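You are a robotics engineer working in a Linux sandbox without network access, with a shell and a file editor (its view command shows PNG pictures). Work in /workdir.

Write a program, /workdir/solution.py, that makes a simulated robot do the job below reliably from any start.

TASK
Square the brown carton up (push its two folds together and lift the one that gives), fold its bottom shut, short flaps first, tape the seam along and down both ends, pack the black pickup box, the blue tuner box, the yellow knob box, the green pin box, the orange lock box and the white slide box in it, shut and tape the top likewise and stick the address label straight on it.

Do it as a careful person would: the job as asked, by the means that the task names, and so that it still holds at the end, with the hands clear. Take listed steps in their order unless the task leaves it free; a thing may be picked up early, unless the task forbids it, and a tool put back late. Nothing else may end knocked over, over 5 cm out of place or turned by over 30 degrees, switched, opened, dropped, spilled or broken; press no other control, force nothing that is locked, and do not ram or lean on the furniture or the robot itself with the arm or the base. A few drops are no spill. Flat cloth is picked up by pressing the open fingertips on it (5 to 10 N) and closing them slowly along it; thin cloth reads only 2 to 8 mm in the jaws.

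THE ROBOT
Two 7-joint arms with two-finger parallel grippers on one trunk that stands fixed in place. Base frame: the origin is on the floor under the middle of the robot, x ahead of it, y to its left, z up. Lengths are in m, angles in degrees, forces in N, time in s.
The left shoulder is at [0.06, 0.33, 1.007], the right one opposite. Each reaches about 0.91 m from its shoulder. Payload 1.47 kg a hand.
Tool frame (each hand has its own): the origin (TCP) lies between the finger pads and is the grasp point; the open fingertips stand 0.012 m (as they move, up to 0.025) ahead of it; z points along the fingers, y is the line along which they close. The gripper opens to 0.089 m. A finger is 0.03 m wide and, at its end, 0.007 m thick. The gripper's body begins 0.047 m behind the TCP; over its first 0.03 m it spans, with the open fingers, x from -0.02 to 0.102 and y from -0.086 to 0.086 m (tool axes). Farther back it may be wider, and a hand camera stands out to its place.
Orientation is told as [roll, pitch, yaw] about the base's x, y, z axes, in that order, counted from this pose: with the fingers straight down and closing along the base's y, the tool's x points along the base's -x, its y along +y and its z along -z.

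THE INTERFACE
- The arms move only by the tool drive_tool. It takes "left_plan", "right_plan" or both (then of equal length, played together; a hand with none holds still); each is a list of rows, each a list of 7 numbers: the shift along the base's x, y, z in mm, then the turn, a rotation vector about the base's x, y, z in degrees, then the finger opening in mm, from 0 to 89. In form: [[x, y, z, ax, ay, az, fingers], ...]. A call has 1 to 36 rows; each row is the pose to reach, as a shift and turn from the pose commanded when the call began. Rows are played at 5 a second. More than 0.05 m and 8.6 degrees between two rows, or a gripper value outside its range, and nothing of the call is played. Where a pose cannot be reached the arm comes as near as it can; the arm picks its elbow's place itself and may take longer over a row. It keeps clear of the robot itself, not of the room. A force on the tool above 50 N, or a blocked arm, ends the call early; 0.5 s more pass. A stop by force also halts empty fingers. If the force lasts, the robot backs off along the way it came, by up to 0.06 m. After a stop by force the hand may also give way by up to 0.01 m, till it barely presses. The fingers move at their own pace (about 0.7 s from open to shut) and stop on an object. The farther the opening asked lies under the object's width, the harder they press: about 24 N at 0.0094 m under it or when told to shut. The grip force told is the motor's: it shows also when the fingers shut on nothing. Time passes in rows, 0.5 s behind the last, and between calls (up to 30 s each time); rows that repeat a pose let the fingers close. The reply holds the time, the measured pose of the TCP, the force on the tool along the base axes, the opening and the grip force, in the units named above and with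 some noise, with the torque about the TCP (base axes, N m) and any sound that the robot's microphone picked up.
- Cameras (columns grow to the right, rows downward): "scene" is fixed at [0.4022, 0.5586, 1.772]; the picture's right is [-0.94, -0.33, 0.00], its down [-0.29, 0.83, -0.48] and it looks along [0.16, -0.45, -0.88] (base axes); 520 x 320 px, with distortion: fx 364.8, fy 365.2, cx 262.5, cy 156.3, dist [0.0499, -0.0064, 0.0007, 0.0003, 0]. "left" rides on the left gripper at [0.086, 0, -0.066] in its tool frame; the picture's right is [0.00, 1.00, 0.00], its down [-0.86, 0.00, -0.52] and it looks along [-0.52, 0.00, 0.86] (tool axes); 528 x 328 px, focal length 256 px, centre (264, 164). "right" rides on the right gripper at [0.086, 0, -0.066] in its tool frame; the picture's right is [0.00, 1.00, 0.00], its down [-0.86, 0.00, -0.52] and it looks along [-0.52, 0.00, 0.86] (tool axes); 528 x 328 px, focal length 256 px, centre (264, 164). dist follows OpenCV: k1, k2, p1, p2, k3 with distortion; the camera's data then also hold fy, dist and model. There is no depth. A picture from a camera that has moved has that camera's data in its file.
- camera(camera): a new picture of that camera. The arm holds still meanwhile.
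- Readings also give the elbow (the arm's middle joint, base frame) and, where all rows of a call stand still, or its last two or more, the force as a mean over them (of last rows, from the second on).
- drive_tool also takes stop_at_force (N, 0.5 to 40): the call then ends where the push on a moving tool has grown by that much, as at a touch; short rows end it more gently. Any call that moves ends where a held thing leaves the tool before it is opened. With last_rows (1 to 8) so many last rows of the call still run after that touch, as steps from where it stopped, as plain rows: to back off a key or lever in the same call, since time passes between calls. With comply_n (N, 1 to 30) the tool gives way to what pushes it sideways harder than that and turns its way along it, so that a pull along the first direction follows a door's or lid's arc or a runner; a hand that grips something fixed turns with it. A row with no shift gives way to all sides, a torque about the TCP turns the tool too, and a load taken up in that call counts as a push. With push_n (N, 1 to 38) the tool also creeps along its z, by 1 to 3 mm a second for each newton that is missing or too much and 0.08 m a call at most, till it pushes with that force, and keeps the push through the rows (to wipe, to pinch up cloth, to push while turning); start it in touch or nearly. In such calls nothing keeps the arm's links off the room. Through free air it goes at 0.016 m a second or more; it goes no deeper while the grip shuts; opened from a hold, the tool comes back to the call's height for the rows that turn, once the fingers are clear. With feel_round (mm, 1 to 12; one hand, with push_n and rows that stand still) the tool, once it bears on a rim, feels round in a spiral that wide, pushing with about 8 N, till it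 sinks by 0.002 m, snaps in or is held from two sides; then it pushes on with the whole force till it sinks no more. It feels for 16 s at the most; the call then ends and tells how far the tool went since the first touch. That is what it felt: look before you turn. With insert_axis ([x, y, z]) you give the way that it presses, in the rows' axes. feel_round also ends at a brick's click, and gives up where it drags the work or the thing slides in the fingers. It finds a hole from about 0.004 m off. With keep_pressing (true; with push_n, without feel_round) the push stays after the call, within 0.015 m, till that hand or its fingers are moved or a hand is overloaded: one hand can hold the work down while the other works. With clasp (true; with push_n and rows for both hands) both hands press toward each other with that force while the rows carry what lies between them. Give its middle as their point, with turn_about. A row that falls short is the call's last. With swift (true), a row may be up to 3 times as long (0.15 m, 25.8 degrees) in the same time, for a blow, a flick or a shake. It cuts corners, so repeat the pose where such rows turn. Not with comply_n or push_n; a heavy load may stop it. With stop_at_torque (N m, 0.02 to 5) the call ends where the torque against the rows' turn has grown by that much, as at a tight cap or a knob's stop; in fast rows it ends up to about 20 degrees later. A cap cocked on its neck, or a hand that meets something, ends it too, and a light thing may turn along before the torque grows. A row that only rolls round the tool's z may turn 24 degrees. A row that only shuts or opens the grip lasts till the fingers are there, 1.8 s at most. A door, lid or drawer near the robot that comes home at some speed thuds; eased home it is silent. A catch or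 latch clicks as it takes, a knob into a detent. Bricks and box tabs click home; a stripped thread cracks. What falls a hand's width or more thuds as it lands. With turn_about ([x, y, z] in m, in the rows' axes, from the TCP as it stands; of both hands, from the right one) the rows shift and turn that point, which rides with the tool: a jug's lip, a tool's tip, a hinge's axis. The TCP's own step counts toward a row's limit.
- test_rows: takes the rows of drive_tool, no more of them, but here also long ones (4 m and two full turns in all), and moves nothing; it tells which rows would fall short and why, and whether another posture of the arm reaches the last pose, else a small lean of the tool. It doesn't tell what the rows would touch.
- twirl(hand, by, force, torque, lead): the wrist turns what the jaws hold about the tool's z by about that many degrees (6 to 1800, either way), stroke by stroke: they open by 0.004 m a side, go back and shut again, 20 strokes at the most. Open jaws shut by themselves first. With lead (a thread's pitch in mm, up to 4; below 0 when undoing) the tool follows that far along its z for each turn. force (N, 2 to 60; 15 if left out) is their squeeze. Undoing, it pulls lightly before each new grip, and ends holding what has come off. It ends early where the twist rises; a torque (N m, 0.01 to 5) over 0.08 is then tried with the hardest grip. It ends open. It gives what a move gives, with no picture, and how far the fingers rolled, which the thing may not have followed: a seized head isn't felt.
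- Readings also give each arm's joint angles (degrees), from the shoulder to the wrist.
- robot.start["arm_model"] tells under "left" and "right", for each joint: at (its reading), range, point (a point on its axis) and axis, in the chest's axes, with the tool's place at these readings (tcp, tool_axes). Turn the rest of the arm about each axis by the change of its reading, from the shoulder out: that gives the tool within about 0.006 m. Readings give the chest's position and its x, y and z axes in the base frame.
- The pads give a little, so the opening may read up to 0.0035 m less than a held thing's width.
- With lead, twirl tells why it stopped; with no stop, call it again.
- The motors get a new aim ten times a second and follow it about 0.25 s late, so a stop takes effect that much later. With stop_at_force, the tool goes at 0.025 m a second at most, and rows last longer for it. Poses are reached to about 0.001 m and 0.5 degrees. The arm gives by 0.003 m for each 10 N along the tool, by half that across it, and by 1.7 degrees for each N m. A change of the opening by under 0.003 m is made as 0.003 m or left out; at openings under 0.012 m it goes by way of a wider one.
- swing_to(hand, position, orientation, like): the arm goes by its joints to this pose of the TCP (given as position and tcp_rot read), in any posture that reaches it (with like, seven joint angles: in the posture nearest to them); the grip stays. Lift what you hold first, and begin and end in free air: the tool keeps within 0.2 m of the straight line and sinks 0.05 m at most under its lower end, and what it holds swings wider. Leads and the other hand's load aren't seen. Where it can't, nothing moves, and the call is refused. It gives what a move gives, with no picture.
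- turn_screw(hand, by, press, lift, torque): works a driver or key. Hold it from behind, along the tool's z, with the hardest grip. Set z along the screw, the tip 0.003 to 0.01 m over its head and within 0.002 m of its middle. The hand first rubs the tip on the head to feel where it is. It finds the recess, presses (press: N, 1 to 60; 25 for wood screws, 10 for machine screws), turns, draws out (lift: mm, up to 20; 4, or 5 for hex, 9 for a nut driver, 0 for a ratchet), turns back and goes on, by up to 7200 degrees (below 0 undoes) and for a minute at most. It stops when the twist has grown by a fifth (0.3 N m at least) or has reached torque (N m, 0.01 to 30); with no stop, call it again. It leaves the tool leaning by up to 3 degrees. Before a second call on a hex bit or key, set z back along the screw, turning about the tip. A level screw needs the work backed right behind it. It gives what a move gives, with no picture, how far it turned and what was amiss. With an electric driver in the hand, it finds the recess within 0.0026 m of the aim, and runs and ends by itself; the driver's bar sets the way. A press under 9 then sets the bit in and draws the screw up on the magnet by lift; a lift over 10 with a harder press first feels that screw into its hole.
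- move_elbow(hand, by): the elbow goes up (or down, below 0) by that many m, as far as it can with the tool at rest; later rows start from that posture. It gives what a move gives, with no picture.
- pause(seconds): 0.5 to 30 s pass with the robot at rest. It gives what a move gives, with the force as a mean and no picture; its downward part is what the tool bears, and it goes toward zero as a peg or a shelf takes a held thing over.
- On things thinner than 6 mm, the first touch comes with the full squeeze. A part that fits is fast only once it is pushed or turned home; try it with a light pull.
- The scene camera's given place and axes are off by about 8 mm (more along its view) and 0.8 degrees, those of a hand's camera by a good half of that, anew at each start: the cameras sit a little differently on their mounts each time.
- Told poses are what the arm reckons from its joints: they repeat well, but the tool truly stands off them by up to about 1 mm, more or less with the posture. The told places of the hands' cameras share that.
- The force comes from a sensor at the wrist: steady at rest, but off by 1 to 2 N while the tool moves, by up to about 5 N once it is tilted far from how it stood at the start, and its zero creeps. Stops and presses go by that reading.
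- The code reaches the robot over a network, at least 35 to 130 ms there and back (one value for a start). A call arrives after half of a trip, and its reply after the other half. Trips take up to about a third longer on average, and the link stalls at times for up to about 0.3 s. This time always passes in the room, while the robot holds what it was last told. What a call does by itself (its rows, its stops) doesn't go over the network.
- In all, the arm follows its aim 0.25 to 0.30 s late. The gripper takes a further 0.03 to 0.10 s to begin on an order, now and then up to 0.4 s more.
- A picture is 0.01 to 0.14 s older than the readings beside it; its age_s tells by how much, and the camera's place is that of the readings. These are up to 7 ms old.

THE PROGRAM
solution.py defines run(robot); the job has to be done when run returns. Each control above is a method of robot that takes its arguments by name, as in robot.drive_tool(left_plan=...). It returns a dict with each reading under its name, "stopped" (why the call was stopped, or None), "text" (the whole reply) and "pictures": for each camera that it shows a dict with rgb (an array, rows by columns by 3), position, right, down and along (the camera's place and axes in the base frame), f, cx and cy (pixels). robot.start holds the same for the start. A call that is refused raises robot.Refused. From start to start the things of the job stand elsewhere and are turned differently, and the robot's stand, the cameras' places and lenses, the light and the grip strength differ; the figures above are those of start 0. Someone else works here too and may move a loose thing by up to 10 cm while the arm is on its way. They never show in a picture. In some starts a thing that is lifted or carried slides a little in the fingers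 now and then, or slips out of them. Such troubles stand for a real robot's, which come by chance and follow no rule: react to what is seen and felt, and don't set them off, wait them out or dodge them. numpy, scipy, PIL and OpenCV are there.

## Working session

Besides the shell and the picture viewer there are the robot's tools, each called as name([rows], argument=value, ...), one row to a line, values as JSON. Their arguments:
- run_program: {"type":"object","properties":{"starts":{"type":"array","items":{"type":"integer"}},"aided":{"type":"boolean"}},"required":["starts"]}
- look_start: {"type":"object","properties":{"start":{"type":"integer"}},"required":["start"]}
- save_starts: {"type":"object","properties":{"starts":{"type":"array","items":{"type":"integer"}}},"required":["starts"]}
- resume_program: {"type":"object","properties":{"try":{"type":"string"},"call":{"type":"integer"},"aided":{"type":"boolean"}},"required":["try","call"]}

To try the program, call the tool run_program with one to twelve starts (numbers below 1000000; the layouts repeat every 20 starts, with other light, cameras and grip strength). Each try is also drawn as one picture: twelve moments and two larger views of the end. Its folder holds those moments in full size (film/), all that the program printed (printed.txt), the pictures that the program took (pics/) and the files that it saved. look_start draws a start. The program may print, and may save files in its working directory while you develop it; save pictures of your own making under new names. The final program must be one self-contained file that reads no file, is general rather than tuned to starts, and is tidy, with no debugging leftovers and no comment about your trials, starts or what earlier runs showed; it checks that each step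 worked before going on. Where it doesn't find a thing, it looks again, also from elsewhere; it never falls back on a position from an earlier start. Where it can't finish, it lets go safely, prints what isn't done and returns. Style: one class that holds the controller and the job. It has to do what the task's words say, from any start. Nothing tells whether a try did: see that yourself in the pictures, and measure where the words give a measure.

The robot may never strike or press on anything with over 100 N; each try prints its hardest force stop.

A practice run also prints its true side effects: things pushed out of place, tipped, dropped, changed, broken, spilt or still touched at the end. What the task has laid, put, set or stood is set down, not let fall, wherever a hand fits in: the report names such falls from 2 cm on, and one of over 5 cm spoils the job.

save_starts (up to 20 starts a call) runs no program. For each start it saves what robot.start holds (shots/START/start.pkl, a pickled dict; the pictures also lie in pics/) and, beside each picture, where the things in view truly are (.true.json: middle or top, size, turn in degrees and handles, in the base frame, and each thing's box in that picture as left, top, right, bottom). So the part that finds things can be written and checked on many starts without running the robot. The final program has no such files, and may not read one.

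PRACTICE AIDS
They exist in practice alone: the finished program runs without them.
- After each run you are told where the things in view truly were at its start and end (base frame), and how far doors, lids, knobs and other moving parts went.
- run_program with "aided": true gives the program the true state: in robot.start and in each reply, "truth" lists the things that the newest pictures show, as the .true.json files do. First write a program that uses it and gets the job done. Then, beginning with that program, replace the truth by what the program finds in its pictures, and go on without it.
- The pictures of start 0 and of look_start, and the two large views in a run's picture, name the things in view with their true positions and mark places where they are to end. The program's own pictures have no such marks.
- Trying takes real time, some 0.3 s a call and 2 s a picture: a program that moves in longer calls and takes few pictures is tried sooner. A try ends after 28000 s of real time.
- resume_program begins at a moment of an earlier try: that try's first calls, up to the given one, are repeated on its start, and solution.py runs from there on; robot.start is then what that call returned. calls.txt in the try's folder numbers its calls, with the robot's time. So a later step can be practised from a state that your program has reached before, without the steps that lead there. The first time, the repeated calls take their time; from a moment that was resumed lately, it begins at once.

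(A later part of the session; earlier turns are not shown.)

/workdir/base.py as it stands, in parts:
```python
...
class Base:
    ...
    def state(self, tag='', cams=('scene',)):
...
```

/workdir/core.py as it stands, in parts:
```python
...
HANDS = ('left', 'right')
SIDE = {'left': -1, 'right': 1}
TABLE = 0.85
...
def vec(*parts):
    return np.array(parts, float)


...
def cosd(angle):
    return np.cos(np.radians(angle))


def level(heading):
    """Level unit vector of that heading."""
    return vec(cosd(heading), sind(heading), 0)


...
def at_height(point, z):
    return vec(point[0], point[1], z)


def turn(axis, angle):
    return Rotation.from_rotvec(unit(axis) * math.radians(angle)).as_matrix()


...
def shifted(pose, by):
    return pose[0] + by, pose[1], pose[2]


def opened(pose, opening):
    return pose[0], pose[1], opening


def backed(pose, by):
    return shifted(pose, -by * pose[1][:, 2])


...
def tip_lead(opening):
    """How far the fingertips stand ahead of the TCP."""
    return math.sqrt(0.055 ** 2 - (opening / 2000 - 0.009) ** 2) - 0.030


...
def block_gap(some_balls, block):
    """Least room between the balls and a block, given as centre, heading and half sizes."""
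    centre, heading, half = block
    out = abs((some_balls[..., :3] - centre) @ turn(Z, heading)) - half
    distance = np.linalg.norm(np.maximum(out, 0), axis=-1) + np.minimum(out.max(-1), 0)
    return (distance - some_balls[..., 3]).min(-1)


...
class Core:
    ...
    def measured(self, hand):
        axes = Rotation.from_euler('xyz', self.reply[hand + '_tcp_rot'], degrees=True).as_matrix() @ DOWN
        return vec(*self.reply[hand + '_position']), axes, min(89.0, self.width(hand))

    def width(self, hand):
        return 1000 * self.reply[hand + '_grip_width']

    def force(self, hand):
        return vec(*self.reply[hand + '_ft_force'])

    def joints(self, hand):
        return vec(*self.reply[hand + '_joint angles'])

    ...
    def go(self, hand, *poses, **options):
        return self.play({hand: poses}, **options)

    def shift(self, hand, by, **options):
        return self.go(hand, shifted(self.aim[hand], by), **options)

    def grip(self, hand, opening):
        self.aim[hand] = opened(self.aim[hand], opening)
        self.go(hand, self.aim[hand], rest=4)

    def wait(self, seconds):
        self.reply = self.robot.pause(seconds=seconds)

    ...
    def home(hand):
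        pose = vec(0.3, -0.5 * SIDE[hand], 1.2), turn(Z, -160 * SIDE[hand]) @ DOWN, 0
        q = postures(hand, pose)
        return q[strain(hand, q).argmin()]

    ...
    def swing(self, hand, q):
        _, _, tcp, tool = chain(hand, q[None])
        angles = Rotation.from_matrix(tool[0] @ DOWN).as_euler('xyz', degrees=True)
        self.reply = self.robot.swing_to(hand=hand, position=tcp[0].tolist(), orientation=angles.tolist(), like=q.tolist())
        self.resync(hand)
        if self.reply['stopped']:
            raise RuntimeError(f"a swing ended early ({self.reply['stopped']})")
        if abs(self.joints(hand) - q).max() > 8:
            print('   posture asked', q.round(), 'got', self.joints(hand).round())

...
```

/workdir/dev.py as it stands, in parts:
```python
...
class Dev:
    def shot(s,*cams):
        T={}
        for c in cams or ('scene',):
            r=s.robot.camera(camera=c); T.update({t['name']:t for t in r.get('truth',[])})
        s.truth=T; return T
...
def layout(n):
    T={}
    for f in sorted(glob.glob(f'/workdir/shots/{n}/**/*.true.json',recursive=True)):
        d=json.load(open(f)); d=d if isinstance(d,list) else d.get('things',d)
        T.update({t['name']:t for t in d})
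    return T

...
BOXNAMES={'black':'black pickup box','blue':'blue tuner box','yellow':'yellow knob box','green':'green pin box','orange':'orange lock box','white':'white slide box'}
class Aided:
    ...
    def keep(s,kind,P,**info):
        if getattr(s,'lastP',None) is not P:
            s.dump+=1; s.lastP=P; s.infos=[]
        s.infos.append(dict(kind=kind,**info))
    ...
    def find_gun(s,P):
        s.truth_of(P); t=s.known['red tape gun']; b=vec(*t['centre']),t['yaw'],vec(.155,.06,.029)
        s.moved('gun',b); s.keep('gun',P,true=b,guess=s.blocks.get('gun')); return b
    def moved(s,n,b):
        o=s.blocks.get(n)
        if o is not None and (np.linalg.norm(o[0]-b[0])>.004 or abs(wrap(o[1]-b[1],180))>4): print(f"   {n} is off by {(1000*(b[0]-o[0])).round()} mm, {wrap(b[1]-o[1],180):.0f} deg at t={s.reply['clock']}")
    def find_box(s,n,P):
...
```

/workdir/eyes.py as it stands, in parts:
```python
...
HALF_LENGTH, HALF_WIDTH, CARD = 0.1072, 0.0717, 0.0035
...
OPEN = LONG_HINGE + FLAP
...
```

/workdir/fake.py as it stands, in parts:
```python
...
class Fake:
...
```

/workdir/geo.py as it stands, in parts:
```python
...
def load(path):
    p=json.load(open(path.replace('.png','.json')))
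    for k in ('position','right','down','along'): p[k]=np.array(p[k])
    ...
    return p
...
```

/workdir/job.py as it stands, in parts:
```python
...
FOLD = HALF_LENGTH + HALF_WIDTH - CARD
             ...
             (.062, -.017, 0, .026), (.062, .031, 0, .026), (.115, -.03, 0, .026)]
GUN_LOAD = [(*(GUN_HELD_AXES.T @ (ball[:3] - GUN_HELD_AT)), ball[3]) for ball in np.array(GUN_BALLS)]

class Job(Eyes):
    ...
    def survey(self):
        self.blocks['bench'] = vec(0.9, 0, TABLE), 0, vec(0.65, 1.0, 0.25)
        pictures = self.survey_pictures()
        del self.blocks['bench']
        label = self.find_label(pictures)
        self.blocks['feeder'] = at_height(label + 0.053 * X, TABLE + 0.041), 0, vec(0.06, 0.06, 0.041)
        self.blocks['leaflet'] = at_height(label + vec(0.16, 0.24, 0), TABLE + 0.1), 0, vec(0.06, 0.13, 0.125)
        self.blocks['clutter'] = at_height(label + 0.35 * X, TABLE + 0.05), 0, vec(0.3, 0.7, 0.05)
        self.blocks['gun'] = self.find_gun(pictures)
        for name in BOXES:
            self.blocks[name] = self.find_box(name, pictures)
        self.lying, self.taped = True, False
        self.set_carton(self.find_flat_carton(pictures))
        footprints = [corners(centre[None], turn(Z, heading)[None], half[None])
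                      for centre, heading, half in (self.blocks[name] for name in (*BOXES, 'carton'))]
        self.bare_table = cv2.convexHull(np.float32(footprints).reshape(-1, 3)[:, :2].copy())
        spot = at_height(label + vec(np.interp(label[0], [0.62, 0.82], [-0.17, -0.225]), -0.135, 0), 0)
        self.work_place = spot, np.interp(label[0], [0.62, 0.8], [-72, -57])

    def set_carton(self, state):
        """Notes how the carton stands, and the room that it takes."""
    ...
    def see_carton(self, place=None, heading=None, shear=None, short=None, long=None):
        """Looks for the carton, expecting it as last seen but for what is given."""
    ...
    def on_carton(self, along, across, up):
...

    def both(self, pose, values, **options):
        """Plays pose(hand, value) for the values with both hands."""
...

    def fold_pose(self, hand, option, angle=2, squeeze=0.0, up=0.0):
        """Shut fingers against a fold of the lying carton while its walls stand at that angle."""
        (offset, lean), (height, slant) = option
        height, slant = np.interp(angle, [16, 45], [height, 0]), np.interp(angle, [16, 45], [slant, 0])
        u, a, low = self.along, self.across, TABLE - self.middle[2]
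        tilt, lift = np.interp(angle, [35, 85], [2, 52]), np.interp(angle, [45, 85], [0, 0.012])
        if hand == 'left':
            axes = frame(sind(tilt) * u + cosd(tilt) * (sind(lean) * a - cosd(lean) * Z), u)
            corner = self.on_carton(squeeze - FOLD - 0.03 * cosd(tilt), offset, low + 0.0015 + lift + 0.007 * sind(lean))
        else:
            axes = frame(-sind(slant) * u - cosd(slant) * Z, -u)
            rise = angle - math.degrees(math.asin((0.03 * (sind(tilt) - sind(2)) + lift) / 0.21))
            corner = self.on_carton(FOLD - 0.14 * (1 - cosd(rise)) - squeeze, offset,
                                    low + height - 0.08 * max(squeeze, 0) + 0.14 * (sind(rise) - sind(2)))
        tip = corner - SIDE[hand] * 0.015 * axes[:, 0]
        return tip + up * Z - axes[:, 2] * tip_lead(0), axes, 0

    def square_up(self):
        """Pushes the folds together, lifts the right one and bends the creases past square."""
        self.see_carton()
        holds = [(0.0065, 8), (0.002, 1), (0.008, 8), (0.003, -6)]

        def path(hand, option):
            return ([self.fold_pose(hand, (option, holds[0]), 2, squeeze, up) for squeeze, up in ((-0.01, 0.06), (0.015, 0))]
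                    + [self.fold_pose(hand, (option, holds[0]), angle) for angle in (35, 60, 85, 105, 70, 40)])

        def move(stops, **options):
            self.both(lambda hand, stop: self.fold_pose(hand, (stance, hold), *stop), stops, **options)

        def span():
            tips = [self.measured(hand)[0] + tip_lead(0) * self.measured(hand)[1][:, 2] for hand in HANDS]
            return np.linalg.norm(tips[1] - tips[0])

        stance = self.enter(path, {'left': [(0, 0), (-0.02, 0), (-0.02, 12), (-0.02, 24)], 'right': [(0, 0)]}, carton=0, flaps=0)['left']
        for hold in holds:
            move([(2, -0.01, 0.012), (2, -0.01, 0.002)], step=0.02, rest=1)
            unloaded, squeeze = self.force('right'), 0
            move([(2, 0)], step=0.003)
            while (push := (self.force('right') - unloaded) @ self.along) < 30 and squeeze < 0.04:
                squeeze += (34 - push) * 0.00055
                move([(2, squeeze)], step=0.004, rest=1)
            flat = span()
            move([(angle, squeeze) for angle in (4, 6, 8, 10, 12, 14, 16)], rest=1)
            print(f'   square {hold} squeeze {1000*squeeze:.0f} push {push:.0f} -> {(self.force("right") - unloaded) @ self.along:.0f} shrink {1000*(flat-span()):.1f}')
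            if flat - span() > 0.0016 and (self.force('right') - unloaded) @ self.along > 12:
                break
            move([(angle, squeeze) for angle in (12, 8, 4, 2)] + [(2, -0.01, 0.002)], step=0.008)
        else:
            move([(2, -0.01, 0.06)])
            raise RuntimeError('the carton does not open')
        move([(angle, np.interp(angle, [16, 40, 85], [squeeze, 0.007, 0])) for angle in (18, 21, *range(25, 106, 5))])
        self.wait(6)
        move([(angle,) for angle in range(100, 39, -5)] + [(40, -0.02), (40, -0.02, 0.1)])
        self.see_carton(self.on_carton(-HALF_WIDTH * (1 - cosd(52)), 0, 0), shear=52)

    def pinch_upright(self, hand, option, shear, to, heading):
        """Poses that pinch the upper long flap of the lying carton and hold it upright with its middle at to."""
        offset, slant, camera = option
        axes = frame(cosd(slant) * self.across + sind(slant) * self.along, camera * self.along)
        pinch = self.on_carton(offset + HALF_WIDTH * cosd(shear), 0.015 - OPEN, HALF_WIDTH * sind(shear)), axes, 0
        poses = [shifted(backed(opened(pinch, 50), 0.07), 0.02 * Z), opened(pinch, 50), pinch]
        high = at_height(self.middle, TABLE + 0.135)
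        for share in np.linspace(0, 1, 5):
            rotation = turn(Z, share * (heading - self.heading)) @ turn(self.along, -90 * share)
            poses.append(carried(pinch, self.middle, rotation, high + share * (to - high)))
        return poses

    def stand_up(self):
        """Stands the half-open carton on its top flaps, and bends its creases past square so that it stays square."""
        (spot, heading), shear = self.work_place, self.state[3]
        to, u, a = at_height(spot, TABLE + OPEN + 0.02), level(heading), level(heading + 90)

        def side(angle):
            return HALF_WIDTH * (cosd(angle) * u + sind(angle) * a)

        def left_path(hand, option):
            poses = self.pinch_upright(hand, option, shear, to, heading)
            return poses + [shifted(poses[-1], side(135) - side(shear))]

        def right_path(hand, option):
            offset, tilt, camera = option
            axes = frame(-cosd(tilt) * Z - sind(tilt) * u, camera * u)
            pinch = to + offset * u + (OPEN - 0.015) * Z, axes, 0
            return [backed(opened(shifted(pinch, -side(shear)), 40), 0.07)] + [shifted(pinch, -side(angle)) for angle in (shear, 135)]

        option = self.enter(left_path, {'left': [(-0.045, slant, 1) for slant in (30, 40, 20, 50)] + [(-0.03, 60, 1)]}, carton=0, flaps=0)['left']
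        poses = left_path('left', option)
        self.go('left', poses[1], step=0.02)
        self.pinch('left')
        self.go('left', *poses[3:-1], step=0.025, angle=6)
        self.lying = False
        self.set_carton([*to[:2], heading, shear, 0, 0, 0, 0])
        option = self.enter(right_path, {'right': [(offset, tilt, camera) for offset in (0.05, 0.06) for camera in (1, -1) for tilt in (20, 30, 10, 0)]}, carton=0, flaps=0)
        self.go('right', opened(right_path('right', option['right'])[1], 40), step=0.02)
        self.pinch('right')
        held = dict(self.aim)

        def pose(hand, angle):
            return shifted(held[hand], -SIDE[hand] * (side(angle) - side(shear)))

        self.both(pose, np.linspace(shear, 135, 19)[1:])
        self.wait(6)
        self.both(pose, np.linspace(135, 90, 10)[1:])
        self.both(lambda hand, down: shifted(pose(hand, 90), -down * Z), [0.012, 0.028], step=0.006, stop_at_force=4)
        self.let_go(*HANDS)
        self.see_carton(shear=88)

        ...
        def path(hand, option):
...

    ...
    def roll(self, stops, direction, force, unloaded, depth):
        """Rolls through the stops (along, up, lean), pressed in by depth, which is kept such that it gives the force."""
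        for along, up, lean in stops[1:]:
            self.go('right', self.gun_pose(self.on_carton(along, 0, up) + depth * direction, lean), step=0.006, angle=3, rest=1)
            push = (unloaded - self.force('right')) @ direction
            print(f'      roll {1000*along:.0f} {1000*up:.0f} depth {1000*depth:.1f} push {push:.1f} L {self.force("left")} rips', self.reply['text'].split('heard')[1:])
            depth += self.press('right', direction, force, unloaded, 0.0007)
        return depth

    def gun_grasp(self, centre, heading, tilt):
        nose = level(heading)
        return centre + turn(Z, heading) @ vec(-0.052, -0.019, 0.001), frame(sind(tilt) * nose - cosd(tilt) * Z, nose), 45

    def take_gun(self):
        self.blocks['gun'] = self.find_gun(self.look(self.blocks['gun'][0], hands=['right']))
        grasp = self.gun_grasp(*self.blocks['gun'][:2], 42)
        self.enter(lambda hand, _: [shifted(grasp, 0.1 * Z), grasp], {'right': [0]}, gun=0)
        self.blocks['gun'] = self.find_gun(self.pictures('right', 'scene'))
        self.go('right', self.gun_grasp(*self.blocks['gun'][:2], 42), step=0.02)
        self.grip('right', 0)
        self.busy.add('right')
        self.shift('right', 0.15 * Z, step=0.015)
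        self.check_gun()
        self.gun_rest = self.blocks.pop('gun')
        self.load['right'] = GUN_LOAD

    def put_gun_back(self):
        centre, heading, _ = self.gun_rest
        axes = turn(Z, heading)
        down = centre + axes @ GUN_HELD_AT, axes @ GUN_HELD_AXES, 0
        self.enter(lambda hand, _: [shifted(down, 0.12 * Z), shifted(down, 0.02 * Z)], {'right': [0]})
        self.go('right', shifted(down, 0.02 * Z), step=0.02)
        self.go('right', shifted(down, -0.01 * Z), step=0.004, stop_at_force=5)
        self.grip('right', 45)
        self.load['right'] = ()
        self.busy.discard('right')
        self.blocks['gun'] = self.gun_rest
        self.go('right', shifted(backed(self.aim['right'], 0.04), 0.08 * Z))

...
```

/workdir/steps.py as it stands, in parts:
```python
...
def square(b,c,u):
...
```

run_program(starts=[0,3], aided=true)

```text
start 0: the program crashed; ended at 167 s after 120 calls; force stops 0; side effects: sh carton back bottom is still touched; sh carton front bottom is still touched; picture: runs/066_start0/film.png
truly, at the start (base frame, m): brown carton middle [0.517, -0.08, 0.852], turned -62.0 degrees; black pickup box middle [0.469, 0.255, 0.866], turned -174.0 degrees; brown carton inside top [0.482, -0.099, 0.923], turned -62.0 degrees; blue tuner box middle [0.467, 0.383, 0.865], turned -179.0 degrees; yellow knob box middle [0.62, 0.334, 0.863], turned 26.0 degrees; green pin box middle [0.602, 0.229, 0.861], turned -17.0 degrees; orange lock box middle [0.621, 0.158, 0.863], turned -105.0 degrees; white slide box middle [0.532, 0.122, 0.865], turned 39.0 degrees; address label middle [0.72, 0.039, 0.932], turned -90.0 degrees; brown carton left bottom flap middle [0.432, -0.086, 0.858], turned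 to 0.0 degrees (shut 90.0, open 0.0); brown carton front bottom flap middle [0.445, -0.119, 0.852], turned to 0.0 degrees (shut 90.0, open 0.0); brown carton left wall middle [0.5, -0.049, 0.858], turned to 2.0 degrees (shut 90.0, open 0.0); brown carton back bottom flap middle [0.511, -0.242, 0.861], turned to 0.0 degrees (shut 90.0, open 0.0); brown carton left top flap middle [0.568, -0.013, 0.858], turned to 0.0 degrees (shut 90.0, open 0.0); brown carton back wall middle [0.583, -0.204, 0.861], turned to 178.0 degrees (shut 90.0, open 0.0); brown carton front top flap middle [0.588, -0.042, 0.852], turned to 0.0 degrees (shut 90.0, open 0.0)
truly, at the end (base frame, m): brown carton middle [0.462, -0.083, 0.965], turned -64.0 degrees; black pickup box middle [0.469, 0.255, 0.866], turned -174.0 degrees; brown carton inside top [0.519, -0.055, 1.017], turned -64.0 degrees; blue tuner box middle [0.467, 0.383, 0.865], turned -179.0 degrees; yellow knob box middle [0.62, 0.334, 0.863], turned 26.0 degrees; green pin box middle [0.602, 0.229, 0.861], turned -17.0 degrees; orange lock box middle [0.621, 0.158, 0.863], turned -105.0 degrees; white slide box middle [0.532, 0.122, 0.865], turned 39.0 degrees; address label middle [0.72, 0.039, 0.932], turned -90.0 degrees; brown carton back bottom flap middle [0.591, -0.125, 1.065], turned to -9.3 degrees (shut 90.0, open 0.0); brown carton front bottom flap middle [0.456, -0.086, 1.045], turned to 12.5 degrees (shut 90.0, open 0.0); brown carton back wall middle [0.599, -0.121, 0.984], turned to 132.3 degrees (shut 90.0, open 0.0); brown carton left bottom flap middle [0.473, -0.009, 1.051], turned to -5.9 degrees (shut 90.0, open 0.0); brown carton right bottom flap middle [0.564, -0.204, 1.05], turned to -0.0 degrees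 (shut 90.0, open 0.0); brown carton right wall middle [0.577, -0.198, 0.974], turned to 47.7 degrees (shut 90.0, open 0.0); brown carton left wall middle [0.484, -0.006, 0.975], turned to 47.7 degrees (shut 90.0, open 0.0)
truly, parts that move: brown carton left bottom flap turns from 90 (shut) to 0 (open) degrees: 0 at the start, -5.9 to 0 on the way, -5.9 at the end; brown carton front bottom flap turns from 90 (shut) to 0 (open) degrees: 0 at the start, -0.5 to 12.5 on the way, 12.5 at the end; brown carton left wall turns from 90 (shut) to 0 (open) degrees: 2 at the start, 2 to 104 on the way, 47.7 at the end; brown carton back bottom flap turns from 90 (shut) to 0 (open) degrees: 0 at the start, -10.6 to 0.1 on the way, -9.3 at the end; brown carton left top flap turns from 90 (shut) to 0 (open) degrees: 0 at the start, 0 to 0 on the way, 0 at the end; brown carton back wall turns from 90 (shut) to 0 (open) degrees: 178 at the start, 76 to 178 on the way, 132.3 at the end; brown carton front top flap turns from 90 (shut) to 0 (open) degrees: 0 at the start, 0 to 0 on the way, 0 at the end; brown carton back top flap turns from 90 (shut) to 0 (open) degrees: 0 at the start, 0 to 0 on the way, 0 at the end
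   posture asked [ 28.  -1.  24.  70. -27. 118. -16.] got [ 42.  -1.  12.  70. -27. 118. -15.]
   posture asked [ 63.  37.  40.   4. -91. 142.  85.] got [ 42.  20.  38.  37. -58. 134. 102.]
  carton t=71 [ 0.55  -0.142] [-61.8   2.    0.    0.    0.    0. ] off [-0. -0.] 0.2 resid 0.9
  carton t=78 [ 0.55  -0.142] [-61.8   2.    0.    0.    0.    0. ] off [0. 0.] 0.0 resid 0.9
   posture asked [ 76.   2. -56. 131.  69.  52. -95.] got [ 68.   2. -47. 131.  69.  51. -95.]
   square (0.0065, 8) squeeze 24 push 32 -> 32 shrink 3.3
  carton t=128 [ 0.542 -0.127] [-61.9  38.4   0.   -0.    0.1   0. ] off [ 5. -9.] -0.1 resid 0.9
   stand_up: [(0.05, 30.0, 1.0)] cost 7.2 L 0.0 R 0.6 gap 4
       r: strain 0.1@1.0/3 q=[-36, 2, 50, 99, 27, 86, 75] short 0 gun 185@2.0
   posture asked [-28.  -2.  32.  90.  15.  99.  48.] got [-14.  -2.  19.  90.  15.  99.  49.]
Traceback (most recent call last):
  File "solution.py", line 5, in run
    def run(robot): J(robot).run()
                    ~~~~~~~~~~~~^^
  File "/workdir/job.py", line 31, in run
    self.stand_up()
    ~~~~~~~~~~~~~^^
  File "/workdir/job.py", line 188, in stand_up
    self.pinch('right')
    ~~~~~~~~~~^^^^^^^^^
  File "/workdir/job.py", line 204, in pinch
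    raise RuntimeError(f'the flap is not between the fingers {self.width(hand)}')
RuntimeError: the flap is not between the fingers 0.0

start 3: the program crashed; ended at 98 s after 84 calls; force stops 0; side effects: none; picture: runs/066_start3/film.png
truly, at the start (base frame, m): brown carton middle [0.573, -0.103, 0.852], turned -73.0 degrees; black pickup box middle [0.506, 0.133, 0.866], turned -26.0 degrees; brown carton inside top [0.535, -0.115, 0.923], turned -73.0 degrees; blue tuner box middle [0.513, 0.279, 0.865], turned -96.0 degrees; yellow knob box middle [0.618, 0.22, 0.863], turned -74.0 degrees; green pin box middle [0.674, 0.35, 0.861], turned -4.0 degrees; orange lock box middle [0.674, 0.124, 0.863], turned -60.0 degrees; white slide box middle [0.59, 0.092, 0.865], turned -104.0 degrees; address label middle [0.77, 0.039, 0.932], turned -90.0 degrees; brown carton left bottom flap middle [0.488, -0.092, 0.858], turned to 0.0 degrees (shut 90.0, open 0.0); brown carton front bottom flap middle [0.495, -0.127, 0.852], turned to 0.0 degrees (shut 90.0, open 0.0); brown carton left wall middle [0.563, -0.07, 0.858], turned to 2.0 degrees (shut 90.0, open 0.0); brown carton back bottom flap middle [0.535, -0.261, 0.861], turned to 0.0 degrees (shut 90.0, open 0.0); brown carton left top flap middle [0.637, -0.047, 0.858], turned to 0.0 degrees (shut 90.0, open 0.0); brown carton back wall middle [0.613, -0.237, 0.861], turned to 178.0 degrees (shut 90.0, open 0.0); brown carton front top flap middle [0.651, -0.08, 0.852], turned to 0.0 degrees (shut 90.0, open 0.0)
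truly, at the end (base frame, m): brown carton middle [0.573, -0.103, 0.852], turned -73.0 degrees; black pickup box middle [0.506, 0.133, 0.866], turned -26.0 degrees; brown carton inside top [0.535, -0.115, 0.923], turned -73.0 degrees; blue tuner box middle [0.513, 0.279, 0.865], turned -96.0 degrees; yellow knob box middle [0.618, 0.22, 0.863], turned -74.0 degrees; green pin box middle [0.674, 0.35, 0.861], turned -4.0 degrees; orange lock box middle [0.674, 0.124, 0.863], turned -60.0 degrees; white slide box middle [0.59, 0.092, 0.865], turned -104.0 degrees; address label middle [0.77, 0.039, 0.932], turned -90.0 degrees; brown carton left wall middle [0.563, -0.07, 0.858], turned to 2.0 degrees (shut 90.0, open 0.0); brown carton left top flap middle [0.637, -0.047, 0.858], turned to 0.0 degrees (shut 90.0, open 0.0); brown carton back bottom flap middle [0.535, -0.261, 0.861], turned to 0.0 degrees (shut 90.0, open 0.0); brown carton front top flap middle [0.651, -0.08, 0.852], turned to 0.0 degrees (shut 90.0, open 0.0); brown carton left bottom flap middle [0.488, -0.092, 0.858], turned to 0.0 degrees (shut 90.0, open 0.0); brown carton front bottom flap middle [0.495, -0.127, 0.852], turned to 0.0 degrees (shut 90.0, open 0.0); brown carton back wall middle [0.613, -0.237, 0.861], turned to 178.0 degrees (shut 90.0, open 0.0)
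truly, parts that move: brown carton left bottom flap turns from 90 (shut) to 0 (open) degrees: 0 at the start, 0 to 0 on the way, 0 at the end; brown carton front bottom flap turns from 90 (shut) to 0 (open) degrees: 0 at the start, 0 to 0 on the way, 0 at the end; brown carton left wall turns from 90 (shut) to 0 (open) degrees: 2 at the start, 2 to 2 on the way, 2 at the end; brown carton back bottom flap turns from 90 (shut) to 0 (open) degrees: 0 at the start, 0 to 0 on the way, 0 at the end; brown carton left top flap turns from 90 (shut) to 0 (open) degrees: 0 at the start, 0 to 0 on the way, 0 at the end; brown carton back wall turns from 90 (shut) to 0 (open) degrees: 178 at the start, 178 to 178 on the way, 178 at the end; brown carton front top flap turns from 90 (shut) to 0 (open) degrees: 0 at the start, 0 to 0 on the way, 0 at the end; brown carton back top flap turns from 90 (shut) to 0 (open) degrees: 0 at the start, 0 to 0 on the way, 0 at the end
   posture asked [ 63.  36.  42.   5. -92. 143.  86.] got [ 38.  21.  46.  36. -62. 136. 103.]
   refused left [  6.  18.  63.  64. -47. 112. 114.] it found no way there; nothing moved
   travel lacks 8 mm
   posture asked [ 68.  -5. -21.  47. -47. 116. -59.] got [ 56.  -5. -11.  48. -45. 115. -59.]
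  carton t=89 [ 0.593 -0.17 ] [-73.3   2.    0.    0.    0.    0. ] off [-1. -1.] -0.3 resid 0.9
  carton t=98 [ 0.593 -0.17 ] [-73.3   2.    0.    0.    0.    0. ] off [0. 0.] 0.0 resid 0.9
   square_up: [(0, 0), (0, 0)] cost 41.0 L 0.7 R 40.3 gap 128
       l: strain 0.2@5.0/8 q=[-51, 57, 74, 131, -45, 6, -30] short 1 black 12@4.0 | r: strain 0.0@5.0/8 q=[-25, 21, 46, 89, -16, 76, -84] short 0 gun -15@1.0
Traceback (most recent call last):
  File "solution.py", line 5, in run
    def run(robot): J(robot).run()
                    ~~~~~~~~~~~~^^
  File "/workdir/job.py", line 30, in run
    self.square_up()
    ~~~~~~~~~~~~~~^^
  File "/workdir/job.py", line 127, in square_up
    stance = self.enter(path, {'left': [(0, 0), (-0.02, 0), (-0.02, 12), (-0.02, 24)], 'right': [(0, 0)]}, carton=0, flaps=0)['left']
             ~~~~~~~~~~^^^^^^^^^^^^^^^^^^^^^^^^^^^^^^^^^^^^^^^^^^^^^^^^^^^^^^^^^^^^^^^^^^^^^^^^^^^^^^^^^^^^^^^^^^^^^^^^^^^^^^
  File "/workdir/core.py", line 400, in enter
    raise RuntimeError('the arms cannot reach the work')
RuntimeError: the arms cannot reach the work
```

```bash
cd /workdir && tail -6 runs/066_start0/calls.txt; cat > solution.py <<'EOF'
import sys; sys.path.insert(0,'/workdir')
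from job import *
from dev import Dev,Aided
class J(Aided,Dev,Job): quiet=True
def run(robot):
    s=J(robot); s.aim['left']=opened(s.aim['left'],0); a=level(26.3); u=level(-63.7)
    def rep():
        T=s.shot('right','scene','left')
        for n,t in T.items():
            if 'carton' in n and 'top' not in n: c=vec(*t['centre']); print('  ',n[13:],round(1000*c@u),round(1000*c@a),c[2],t.get('now'))
        for h in HANDS: p=s.measured(h)[0]; print(h,round(1000*p@u),round(1000*p@a),p[2],s.force(h),s.width(h))
    rep()
    s.go('right',backed(s.aim['right'],-.07),step=.02,rest=2); rep()
EOF
```

```text
115 159.4 s swing_to
116 160.8 s swing_to
117 162.1 s swing_to
118 163.6 s drive_tool
119 165.0 s drive_tool
120 166.8 s drive_tool
```

resume_program(try="runs/066_start0", call=118, aided=true)

```text
start 0: the program crashed; ended at 164 s after 3 calls; force stops 0; side effects: sh carton back bottom is still touched; picture: runs/067_start0/film.png
truly, at the start (base frame, m): brown carton middle [0.517, -0.08, 0.852], turned -62.0 degrees; black pickup box middle [0.469, 0.255, 0.866], turned -174.0 degrees; brown carton inside top [0.482, -0.099, 0.923], turned -62.0 degrees; blue tuner box middle [0.467, 0.383, 0.865], turned -179.0 degrees; yellow knob box middle [0.62, 0.334, 0.863], turned 26.0 degrees; green pin box middle [0.602, 0.229, 0.861], turned -17.0 degrees; orange lock box middle [0.621, 0.158, 0.863], turned -105.0 degrees; white slide box middle [0.532, 0.122, 0.865], turned 39.0 degrees; address label middle [0.72, 0.039, 0.932], turned -90.0 degrees; brown carton left bottom flap middle [0.432, -0.086, 0.858], turned to 0.0 degrees (shut 90.0, open 0.0); brown carton front bottom flap middle [0.445, -0.119, 0.852], turned to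 0.0 degrees (shut 90.0, open 0.0); brown carton left wall middle [0.5, -0.049, 0.858], turned to 2.0 degrees (shut 90.0, open 0.0); brown carton back bottom flap middle [0.511, -0.242, 0.861], turned to 0.0 degrees (shut 90.0, open 0.0); brown carton left top flap middle [0.568, -0.013, 0.858], turned to 0.0 degrees (shut 90.0, open 0.0); brown carton back wall middle [0.583, -0.204, 0.861], turned to 178.0 degrees (shut 90.0, open 0.0); brown carton front top flap middle [0.588, -0.042, 0.852], turned to 0.0 degrees (shut 90.0, open 0.0)
truly, at the end (base frame, m): brown carton middle [0.449, -0.103, 0.98], turned -64.0 degrees; black pickup box middle [0.469, 0.255, 0.866], turned -174.0 degrees; brown carton inside top [0.512, -0.072, 1.023], turned -64.0 degrees; blue tuner box middle [0.467, 0.383, 0.865], turned -179.0 degrees; yellow knob box middle [0.62, 0.334, 0.863], turned 26.0 degrees; green pin box middle [0.602, 0.229, 0.861], turned -17.0 degrees; orange lock box middle [0.621, 0.158, 0.863], turned -105.0 degrees; white slide box middle [0.532, 0.122, 0.865], turned 39.0 degrees; address label middle [0.72, 0.039, 0.932], turned -90.0 degrees; brown carton back bottom flap middle [0.588, -0.126, 1.067], turned to -2.3 degrees (shut 90.0, open 0.0); brown carton front bottom flap middle [0.446, -0.104, 1.061], turned to 0.1 degrees (shut 90.0, open 0.0); brown carton back wall middle [0.59, -0.125, 0.985], turned to 126.4 degrees (shut 90.0, open 0.0); brown carton left bottom flap middle [0.47, -0.02, 1.06], turned to 0.0 degrees (shut 90.0, open 0.0); brown carton right bottom flap middle [0.563, -0.211, 1.06], turned to -0.0 degrees (shut 90.0, open 0.0); brown carton left wall middle [0.473, -0.018, 0.983], turned to 53.6 degrees (shut 90.0, open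 0.0); brown carton right wall middle [0.566, -0.21, 0.983], turned to 53.6 degrees (shut 90.0, open 0.0)
truly, parts that move: brown carton left bottom flap turns from 90 (shut) to 0 (open) degrees: 0 at the start, 0 to 0 on the way, 0 at the end; brown carton front bottom flap turns from 90 (shut) to 0 (open) degrees: 0 at the start, 0 to 0.1 on the way, 0.1 at the end; brown carton left wall turns from 90 (shut) to 0 (open) degrees: 2 at the start, 2 to 104 on the way, 53.6 at the end; brown carton back bottom flap turns from 90 (shut) to 0 (open) degrees: 0 at the start, -2.3 to 0.1 on the way, -2.3 at the end; brown carton left top flap turns from 90 (shut) to 0 (open) degrees: 0 at the start, 0 to 0 on the way, 0 at the end; brown carton back wall turns from 90 (shut) to 0 (open) degrees: 178 at the start, 76 to 178 on the way, 126.4 at the end; brown carton front top flap turns from 90 (shut) to 0 (open) degrees: 0 at the start, 0 to 0 on the way, 0 at the end; brown carton back top flap turns from 90 (shut) to 0 (open) degrees: 0 at the start, 0 to 0 on the way, 0 at the end
    291 357 0.98 None
Traceback (most recent call last):
  File "solution.py", line 12, in run
    rep()
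    ~~~^^
  File "solution.py", line 10, in rep
    if 'carton' in n and 'top' not in n: c=vec(*t['centre']); print('  ',n[13:],round(1000*c@u),round(1000*c@a),c[2],t.get('now'))
                                                ~^^^^^^^^^^
KeyError: 'centre'
```

```bash
cd /workdir; cat fake.py; cat dry.py
```

```text
"""Kinematic stand-in for the robot (offline dry runs)."""
from core import *
class Refused(Exception): pass
class Fake:
    Refused=Refused
    def __init__(s,q=None):
        s.q={'left':vec(50.6,-26.7,-15.4,104.8,-7,101,-144.7),'right':vec(49.6,-17.3,-11.8,113.2,-3.5,83.7,-141.2)}
        if q: s.q={h:vec(*q[h]) for h in q}
        s.g={h:88.7 for h in HANDS}; s.calls=0; s.start=s.out(); s.log=[]
    def out(s):
        r={'stopped':None,'text':'','clock':0}; s.calls+=1
        for h in HANDS:
            _,_,p,R=chain(h,s.q[h][None])
            r.update({h+'_position':p[0].tolist(),h+'_tcp_rot':Rotation.from_matrix(R[0]@DOWN).as_euler('xyz',degrees=True).tolist(),h+'_grip_width':s.g[h]/1000,h+'_ft_force':[0,0,0],h+'_torque':[0,0,0],h+'_grip_force':0,h+'_joint angles':s.q[h].tolist()})
        return r
    def pause(s,seconds): return s.out()
    def swing_to(s,hand,position,orientation,like): s.q[hand]=vec(*like); return s.out()
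    def drive_tool(s,**k):
        for h in HANDS:
            if h+'_plan' not in k: continue
            _,_,p,R=chain(h,s.q[h][None]); rows=np.array(k[h+'_plan'])
            run,short=follow(h,s.q[h][None],[(p[0]+r[:3]/1000,Rotation.from_rotvec(np.radians(r[3:6])).as_matrix()@R[0],r[6]) for r in rows])
            if short[0]>0.002 or joint_room(run[:,0]).min()<2: print(f'   !! {h} short {1000*short[0]:.0f} mm, joint room {joint_room(run[:,0]).min():.0f}')
            s.q[h]=run[-1,0]; s.g[h]=rows[-1,6]
        return s.out()
import sys,time,io,contextlib; sys.path.insert(0,'/workdir')
from job import *
from dev import Dev,layout
from fake import Fake
from multiprocessing import Pool
class D(Dev,Job):
    quiet=True; loud=6
    fast=True
    def travel(s,goals):
        if not s.fast: return Job.travel(s,goals)
        for h,q in goals.items(): s.swing(h,q)
    def pinch(s,h): s.grip(h,0); s.busy.add(h)
    def force(s,h): s.n=getattr(s,'n',0)+1; return s.along*40*s.n
    def choose(s,*a,**k):
        r=Dev.choose(s,*a,**k); s.last=r[0]; return r
    def enter(s,*a,**k):
        import inspect
        try: return Job.enter(s,*a,**k)
        finally: s.costs.append((inspect.stack(0)[1].function,s.last))
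def setup(n,hd,off):
    T=layout(n); s=D(Fake()); s.costs=[]; L=vec(*T['address label']['centre']); s.L=L
    for b in BOXES:
        t=[T[k] for k in T if k.startswith(b+' ')][0]; s.blocks[b]=(vec(*t['centre']),t['yaw'],vec(*t['size'])/2)
    s.blocks['feeder']=(at_height(L+vec(.04,0,0),.891),0,vec(.07,.05,.042)); s.blocks['gun']=(at_height(L+vec(-.12,-.46,0),.879),3,vec(.155,.06,.029))
    s.blocks['leaflet']=(at_height(L+vec(.16,.24,0),.95),0,vec(.06,.13,.1)); s.blocks['clutter']=(at_height(L+vec(.35,0,0),.9),0,vec(.3,.7,.05))
    if hd==0: hd=np.interp(L[0],[.62,.8],[-72,-57]); off=(np.interp(L[0],[.62,.82],[-.17,-.225]),off[1])
    s.work_place=(at_height(L+vec(*off,0),0),hd)
    t=T['brown carton']; s.place_carton(vec(*t['centre']),t['yaw'],(.1,.1,.003)); s.blocks['carton']=(s.on_carton(.07,0,0),s.heading,vec(.175,.116,.006))
    return s
def one(args):
    n,hd,off,hd2=args; out=io.StringIO()
    with contextlib.redirect_stdout(out):
        s=setup(n,hd,off)
        def half():
            s.place_carton(s.on_carton(HALF_WIDTH*cosd(45),0,HALF_WIDTH*sind(45)),s.heading,(.158,OPEN,.053)); s.park('right'); s.stand_up(45)
        def shut(): s.place_carton(s.middle,s.heading,(*OUTER,(OPEN+SHUT)/2),-(OPEN-SHUT)/2)
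        for f in (s.square_up,half,s.fold_short_flaps,lambda:s.bend_long_flaps(-15,96,40,1),lambda:s.park('left'),s.take_gun,s.tape_seam,shut,lambda:s.play({h:[shifted(s.aim[h],.12*Z)] for h in HANDS}),lambda:s.park('left'),s.put_gun_back,lambda:s.lay_on_side(hd2),lambda:s.park(*HANDS),s.set_upright,
                  lambda:s.bend_long_flaps(10,-85,-30,1),s.fold_short_flaps,lambda:s.bend_long_flaps(-65,96,40,1),lambda:s.park('left'),s.take_gun,s.tape_seam):
            try: f()
            except RuntimeError as e: print('   FAIL',e)
    return n,s.costs,out.getvalue()
if __name__=='__main__':
    hd,ox,oy,hd2=map(float,sys.argv[1:5]); verbose=[int(v) for v in sys.argv[5:]]
    with Pool() as p: R=p.map(one,[(n,hd,(ox,oy),hd2) for n in range(20)])
    print('  ',' '.join(f"{c[0].replace('fold_','').replace('bend_','')[:3]:>3}" for c in R[0][1]))
    for n,c,o in R: print(f'{n:2}',' '.join(f'{min(v,99):3.0f}' for _,v in c),'lacks' *('lacks' in o),'!!'*('!!' in o))
    for n in verbose: print(n,R[n][2])
```

```bash
cd /workdir && python - <<'EOF'
s=open('job.py').read()
a=s.index('    def square_up(self):'); b=s.index('    def pinch_upright(')
new='''    def square_up(self):
        """Pushes the folds together, lifts the right one and bends the creases past square."""
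        self.see_carton()
        holds = [(0.0065, 8), (0.002, 1), (0.008, 8), (0.003, -6)]

        def path(hand, stance):
            return ([self.fold_pose(hand, stance, holds[0], 2, squeeze, up) for squeeze, up in ((-0.008, 0.06), (0, 0))]
                    + [self.fold_pose(hand, stance, holds[0], angle) for angle in (35, 60, 85, 105, 70, 40)])

        def move(stops, **options):
            self.both(lambda hand, stop: self.fold_pose(hand, stance, hold, *stop), stops, **options)

        ways = [{'left': [(offset, lean) for lean in (0, 12, 24)], 'right': [(offset, 0)]} for offset in (-0.01, -0.025, -0.04)]
        way = min(ways, key=lambda way: self.choose(path, way, carton=0, flaps=0)[0] + ways.index(way))
        stance = self.enter(path, way, carton=0, flaps=0)['left']
        for hold in holds:
            squeeze = self.prise(move)
            if squeeze:
                break
        else:
            move([(2, -0.008, 0.06)])
            raise RuntimeError('the carton does not open')
        move([(angle, np.interp(angle, [16, 40, 85], [squeeze, 0.007, 0])) for angle in (18, 21, *range(25, 106, 5))])
        self.wait(6)
        move([(angle,) for angle in range(100, 34, -5)] + [(35, -0.01), (35, -0.01, 0.1)])
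        self.see_carton(self.on_carton(-HALF_WIDTH * (1 - cosd(40)), 0, 0), shear=40)

    def prise(self, move):
        """Squeezes the flat carton and lifts one fold a little. Tells the squeeze if that has opened it, else lets go."""
        def span():
            tips = [self.measured(hand)[0] + tip_lead(0) * self.measured(hand)[1][:, 2] for hand in HANDS]
            return np.linalg.norm(tips[1] - tips[0])

        move([(2, -0.008, 0.012), (2, -0.008, 0.002)], step=0.02, rest=1)
        unloaded, squeeze = self.force('right'), 0
        move([(2, 0)], step=0.003)
        while (push := (self.force('right') - unloaded) @ self.along) < 30 and squeeze < 0.04:
            squeeze += (34 - push) * 0.00055
            move([(2, squeeze)], step=0.004, rest=1)
        flat = span()
        move([(angle, squeeze) for angle in (4, 6, 8, 10, 12, 14, 16)], rest=1)
        print(f'   square squeeze {1000*squeeze:.0f} push {push:.0f} -> {(self.force("right") - unloaded) @ self.along:.0f} shrink {1000*(flat-span()):.1f}')
        if flat - span() > 0.0016 and (self.force('right') - unloaded) @ self.along > 12:
            return squeeze
        move([(angle, squeeze) for angle in (12, 8, 4, 2)] + [(2, -0.008, 0.002)], step=0.008)
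        return None

'''
s=s[:a]+new+s[b:]
s=s.replace("def fold_pose(self, hand, option, angle=2","def fold_pose(self, hand, stance, hold, angle=2").replace("(offset, lean), (height, slant) = option","(offset, lean), (height, slant) = stance, hold")
s=s.replace("""        self.lying = False
        self.set_carton([*to[:2], heading, shear, 0, 0, 0, 0])
""","""        self.lying = False
        # Relieved of its weight, the carton springs open a little more.
        to, shear = to + side(shear) - side(shear + 14), shear + 14
        self.set_carton([*to[:2], heading, shear, 0, 0, 0, 0])
""")
s=s.replace("backed(opened(shifted(pinch, -side(shear)), 40), 0.07)","backed(opened(shifted(pinch, -side(shear)), 54), 0.07)")
s=s.replace("self.go('right', opened(right_path('right', option['right'])[1], 40), step=0.02)","self.go('right', opened(right_path('right', option['right'])[1], 54), step=0.02)")
s=s.replace("""        (spot, heading), shear = self.work_place, self.state[3]
        to, u, a = at_height(spot, TABLE + OPEN + 0.02), level(heading), level(heading + 90)
""","""        (spot, heading), shear = self.work_place, self.state[3]
        u, a = level(heading), level(heading + 90)
""")
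s=s.replace("""        def left_path(hand, option):
            poses = self.pinch_upright(hand, option, shear, to, heading)
            return poses + [shifted(poses[-1], side(135) - side(shear))]
""","""        def left_path(hand, option):
            poses = self.pinch_upright(hand, option, shear, to + side(sprung) - side(shear), heading)
            return poses + [shifted(poses[-1], side(135) - side(sprung))]
""")
s=s.replace("""        u, a = level(heading), level(heading + 90)

        def side""","""        to, u, a = at_height(spot, TABLE + OPEN + 0.02), level(heading), level(heading + 90)
        # Once it no longer bears its own weight, the carton springs open a little more.
        sprung = min(shear + 14, 90)

        def side""")
s=s.replace("""        # Relieved of its weight, the carton springs open a little more.
        to, shear = to + side(shear) - side(shear + 14), shear + 14
        self.set_carton([*to[:2], heading, shear, 0, 0, 0, 0])
""","""        self.set_carton([*to[:2], heading, sprung, 0, 0, 0, 0])
""")
s=s.replace("return [backed(opened(shifted(pinch, -side(shear)), 54), 0.07)] + [shifted(pinch, -side(angle)) for angle in (shear, 135)]","return [backed(opened(shifted(pinch, -side(sprung)), 54), 0.07)] + [shifted(pinch, -side(angle)) for angle in (sprung, 135)]")
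s=s.replace("-SIDE[hand] * (side(angle) - side(shear))","-SIDE[hand] * (side(angle) - side(sprung))").replace("np.linspace(shear, 135, 19)[1:]","np.linspace(sprung, 135, 19)[1:]")
# gun blocks
s=s.replace("self.blocks['gun'] = self.find_gun(pictures)","self.set_gun(self.find_gun(pictures))")
s=s.replace("""    def gun_grasp(self, centre, heading, tilt):
        nose = level(heading)
""","""    def set_gun(self, gun):
        \"\"\"Notes where the tape gun lies, as centre and heading, and the room that it takes.\"\"\"
        self.gun = gun
        for name, (centre, heading, half) in GUN_BLOCKS.items():
            self.blocks[name] = gun[0] + turn(Z, gun[1]) @ centre, heading if heading is None else gun[1], vec(*half)

    def gun_grasp(self, tilt):
        centre, heading = self.gun
        nose = level(heading)
""")
a=s.index("    def take_gun(self):"); b=s.index("        axes = turn(Z, heading)\n        down = centre")
s=s[:a]+'''    def take_gun(self):
        self.set_gun(self.find_gun(self.look(self.gun[0], hands=['right'])))
        self.enter(lambda hand, _: [shifted(self.gun_grasp(42), 0.1 * Z), self.gun_grasp(42)], {'right': [0]}, **dict.fromkeys(GUN_BLOCKS, 0))
        self.set_gun(self.find_gun(self.pictures('right', 'scene')))
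        self.go('right', self.gun_grasp(42), step=0.02)
        self.grip('right', 0)
        self.busy.add('right')
        self.shift('right', 0.15 * Z, step=0.015)
        self.check_gun()
        for name in GUN_BLOCKS:
            del self.blocks[name]
        self.load['right'] = GUN_LOAD

    def put_gun_back(self):
        centre, heading = self.gun
'''+s[b:]
s=s.replace("        self.blocks['gun'] = self.gun_rest\n","        self.set_gun(self.gun)\n")
s=s.replace("GUN_LOAD = ","""GUN_BLOCKS = {'handle': ((-0.08, -0.019, 0), 0, (0.068, 0.011, 0.017)), 'roll': ((0.038, 0.007, 0), None, (0.053, 0, 0.029)),
              'nose': ((0.09, -0.035, 0), 0, (0.063, 0.027, 0.029))}
GUN_LOAD = """)
open('job.py','w').write(s)
s=open('core.py').read()
s=s.replace('''    """Least room between the balls and a block, given as centre, heading and half sizes."""
    centre, heading, half = block
    out = abs((some_balls[..., :3] - centre) @ turn(Z, heading)) - half
''','''    """Least room between the balls and a block, given as centre, heading (None for an upright drum) and half sizes."""
    centre, heading, half = block
    out = abs((some_balls[..., :3] - centre) @ turn(Z, heading or 0))
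    if heading is None:
        out = np.stack([np.hypot(out[..., 0], out[..., 1]) - half[0], out[..., 2] - half[2]], -1)
    else:
        out = out - half
''')
open('core.py','w').write(s)
s=open('dev.py').read()
s=s.replace("""b=vec(*t['centre']),t['yaw'],vec(.155,.06,.029)
        s.moved('gun',b); s.keep('gun',P,true=b,guess=s.blocks.get('gun')); return b""","""b=vec(*t['centre']),t['yaw']
        s.moved('gun',b); s.keep('gun',P,true=b,guess=getattr(s,'gun',None)); return b""")
s=s.replace("o=s.blocks.get(n)\n","o=getattr(s,'gun',None) if n=='gun' else s.blocks.get(n)\n")
open('dev.py','w').write(s)
EOF
cat > dry.py <<'EOF'
"""Offline dry run of the whole job on all layouts: python dry.py [verbose layouts]"""
import sys,time,io,contextlib,inspect,traceback; sys.path.insert(0,'/workdir')
from job import *
from dev import Dev,layout,BOXNAMES
from fake import Fake
from multiprocessing import Pool
class D(Dev,Job):
    quiet=True; loud=6; fast=True
    def travel(s,goals):
        if not s.fast: return Job.travel(s,goals)
        for h,q in goals.items(): s.swing(h,q)
    def pinch(s,h): s.grip(h,0); s.busy.add(h)
    def press(s,*a): return 0
    def prise(s,move): move([(2,0)]); return .001
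    def pictures(s,*c): return []
    def survey_pictures(s): return []
    def look(s,*a,**k): s.travel({h:s.home(h) for h in HANDS}); return []
    def find_label(s,P): return vec(*s.T['address label']['centre'])
    def find_gun(s,P):
        t=s.T.get('red tape gun') or dict(centre=s.find_label(0)+[-.12,-.46,-.053],yaw=3); return vec(*t['centre']),t['yaw']
    def find_box(s,n,P):
        t=s.T[BOXNAMES[n]]; return s.blocks.get(n) or (vec(*t['centre']),t['yaw'],vec(*t['size'])/2)
    def check_gun(s): pass
    def find_flat_carton(s,P):
        t=s.T['brown carton']; return vec(*(vec(*t['centre'])+.07*level(t['yaw']))[:2],t['yaw'],2,0,0,0,0)
    def find_carton(s,P): return s.state
    def choose(s,*a,**k):
        r=Dev.choose(s,*a,**k); s.last=r[0]; return r
    def enter(s,*a,**k):
        try: return Job.enter(s,*a,**k)
        finally: s.costs.append((inspect.stack(0)[1].function,s.last))
def one(n):
    out=io.StringIO()
    with contextlib.redirect_stdout(out):
        s=D(Fake()); s.costs=[]; s.T=layout(n)
        try: s.run()
        except RuntimeError as e: print('   FAIL',e)
    return n,s.costs,'\n'.join(l for l in out.getvalue().split('\n') if ' roll ' not in l[:12])
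if __name__=='__main__':
    verbose=[int(v) for v in sys.argv[1:]]
    with Pool() as p: R=p.map(one,verbose or range(20),1)
    for n,c,o in R: print(f'{n:2}',' '.join(f"{k.replace('fold_','').replace('bend_','')[:3]}{i}={v:.0f}" for i,(k,v) in enumerate(c) if v>4.5),*[w for w in ('lacks','!!','FAIL') if w in o])
    for n,c,o in R*bool(verbose): print(n,o)
EOF
export OMP_NUM_THREADS=1; time python dry.py
```

```text
 0 tap6=7 tap24=5
 1 tap6=7 lay8=6 tap24=12
 2 tap6=8 tap23=5
 3 squ0=17 tap6=7 tap24=6
 4 tap6=7 tap20=8
 5 tap6=5 lay8=8 tap25=5
 6 squ0=15 tap6=7 lay8=7 tap24=5 !!
 7 tap6=10 car15=6 tap21=5 !!
 8 tap6=7 tap25=7
 9 tap6=5 lay8=8 tap24=5
10 tap6=7
11 squ0=45 FAIL
12 tap6=5 lay8=8 tap23=8
13 tap6=6 tap22=7
14 squ0=18 tap6=7 tap20=8
15 tap6=6 tap21=6
16 tap6=6
17 tap6=6 tap21=7
18 tap6=8 tap23=7
19 tap22=6
real	1m10.722s
user	2m16.706s
sys	0m0.636s
```

```bash
cd /workdir && export OMP_NUM_THREADS=1; python dry.py 3 6 11 14 7 | grep -v "tape_seam\|lay_on\|gun load" | cut -c1-260 | grep -A1 "square_up\|!!" | head -30; python - <<'EOF'
import sys; sys.path.insert(0,'/workdir')
from job import *
from dev import layout
for n in range(20):
    T=layout(n); t=T['brown carton']; u=level(t['yaw']); a=level(t['yaw']+90); m=vec(*t['centre'])+.07*u
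    g=T.get('red tape gun')
    if g:
        r=vec(*g['centre'])+turn(Z,g['yaw'])@vec(.038,.007,0); print(n,t['yaw'],'roll along',round(1000*((r-m)@u-FOLD)),'across',round(1000*(r-m)@a),end=' | ')
EOF
```

```text
 6 squ0=15 tap6=7 lay8=7 tap24=5 !!
11 squ0=45 FAIL
--
 7 tap6=10 car15=6 tap21=5 !!
3    square_up: [(-0.04, 0.0), (-0.04, 0.0)] cost 16.9 L 1.4 R 15.5 gap 128
       l: strain 0.8@2.0/8 q=[-90, -37, 115, 106, 40, 61, -63] short 1 black 19@5.0 | r: strain 0.1@5.0/8 q=[-25, 10, 42, 100, -7, 72, -89] short 0 roll -4@1.0
--
6    square_up: [(-0.01, 0.0), (-0.01, 0.0)] cost 14.8 L 0.5 R 14.4 gap 128
       l: strain 0.1@5.0/8 q=[-34, 53, 67, 115, -7, 9, -60] short 1 black 12@4.5 | r: strain 0.0@5.0/8 q=[-10, 33, 28, 68, -15, 82, -90] short 0 roll -4@1.0
   !! right short 3 mm, joint room 26
       l: strain 0.1@0.0/11 q=[-34, 37, 89, 99, -41, 43, 6] short 1 black 161@6.0 | r: strain 3.9@10.0/11 q=[137, 77, -104, 116, 34, 39, 158] short 1 black 108@10.0
--
11    square_up: [(-0.04, 24.0), (-0.04, 0.0)] cost 45.3 L 0.8 R 44.5 gap 142
       l: strain 0.3@7.0/8 q=[64, 43, -14, 78, -14, 47, -11] short 1 table 18@1.0 | r: strain 0.0@5.0/8 q=[-50, 20, 49, 92, -16, 75, -106] short 0 roll -16@1.0
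--
14    square_up: [(-0.04, 0.0), (-0.04, 0.0)] cost 17.8 L 1.9 R 15.8 gap 128
       l: strain 0.6@4.0/8 q=[-34, 65, 77, 128, -106, 15, 34] short 1 black 12@4.0 | r: strain 0.0@1.0/8 q=[80, -29, -99, 123, -26, 59, -106] short 0 roll -5@1.0
--
   !! right short 0 mm, joint room -3
   black: direct 30.5, relay (np.float64(1.8), 'left')
```

```bash
cd /workdir && cat > solution.py <<'EOF'
import sys; sys.path.insert(0,'/workdir')
from job import *
from dev import Dev,Aided
class J(Aided,Dev,Job): quiet=True
def run(robot): J(robot).run()
EOF
cp solution.py full_aided.py
python - <<'EOF'
s=open('/workdir/core.py').read()
s=s.replace("""        if abs(self.joints(hand) - q).max() > 8:
            print(""","""        if abs(self.joints(hand) - q)[[1, 3, 4, 5, 6]].max() > 8:
            print(""")
open('/workdir/core.py','w').write(s)
s=open('/workdir/job.py').read()
s=s.replace("""            print(f'      roll {1000*along:.0f} {1000*up:.0f} depth {1000*depth:.1f} push {push:.1f} L {self.force("left")} rips', self.reply['text'].split('heard')[1:])""",
"""            print(f'[{1000*along:.0f},{1000*up:.0f} d{1000*depth:.0f} {push:.0f}N{"*" * self.reply["text"].count("rip" + chr(10))}{"*" * self.reply["text"].endswith("rip")}]', end=' ')""")
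open('/workdir/job.py','w').write(s)
EOF
grep -n "heard" base.py | head -3
```

```text
(no output)
```

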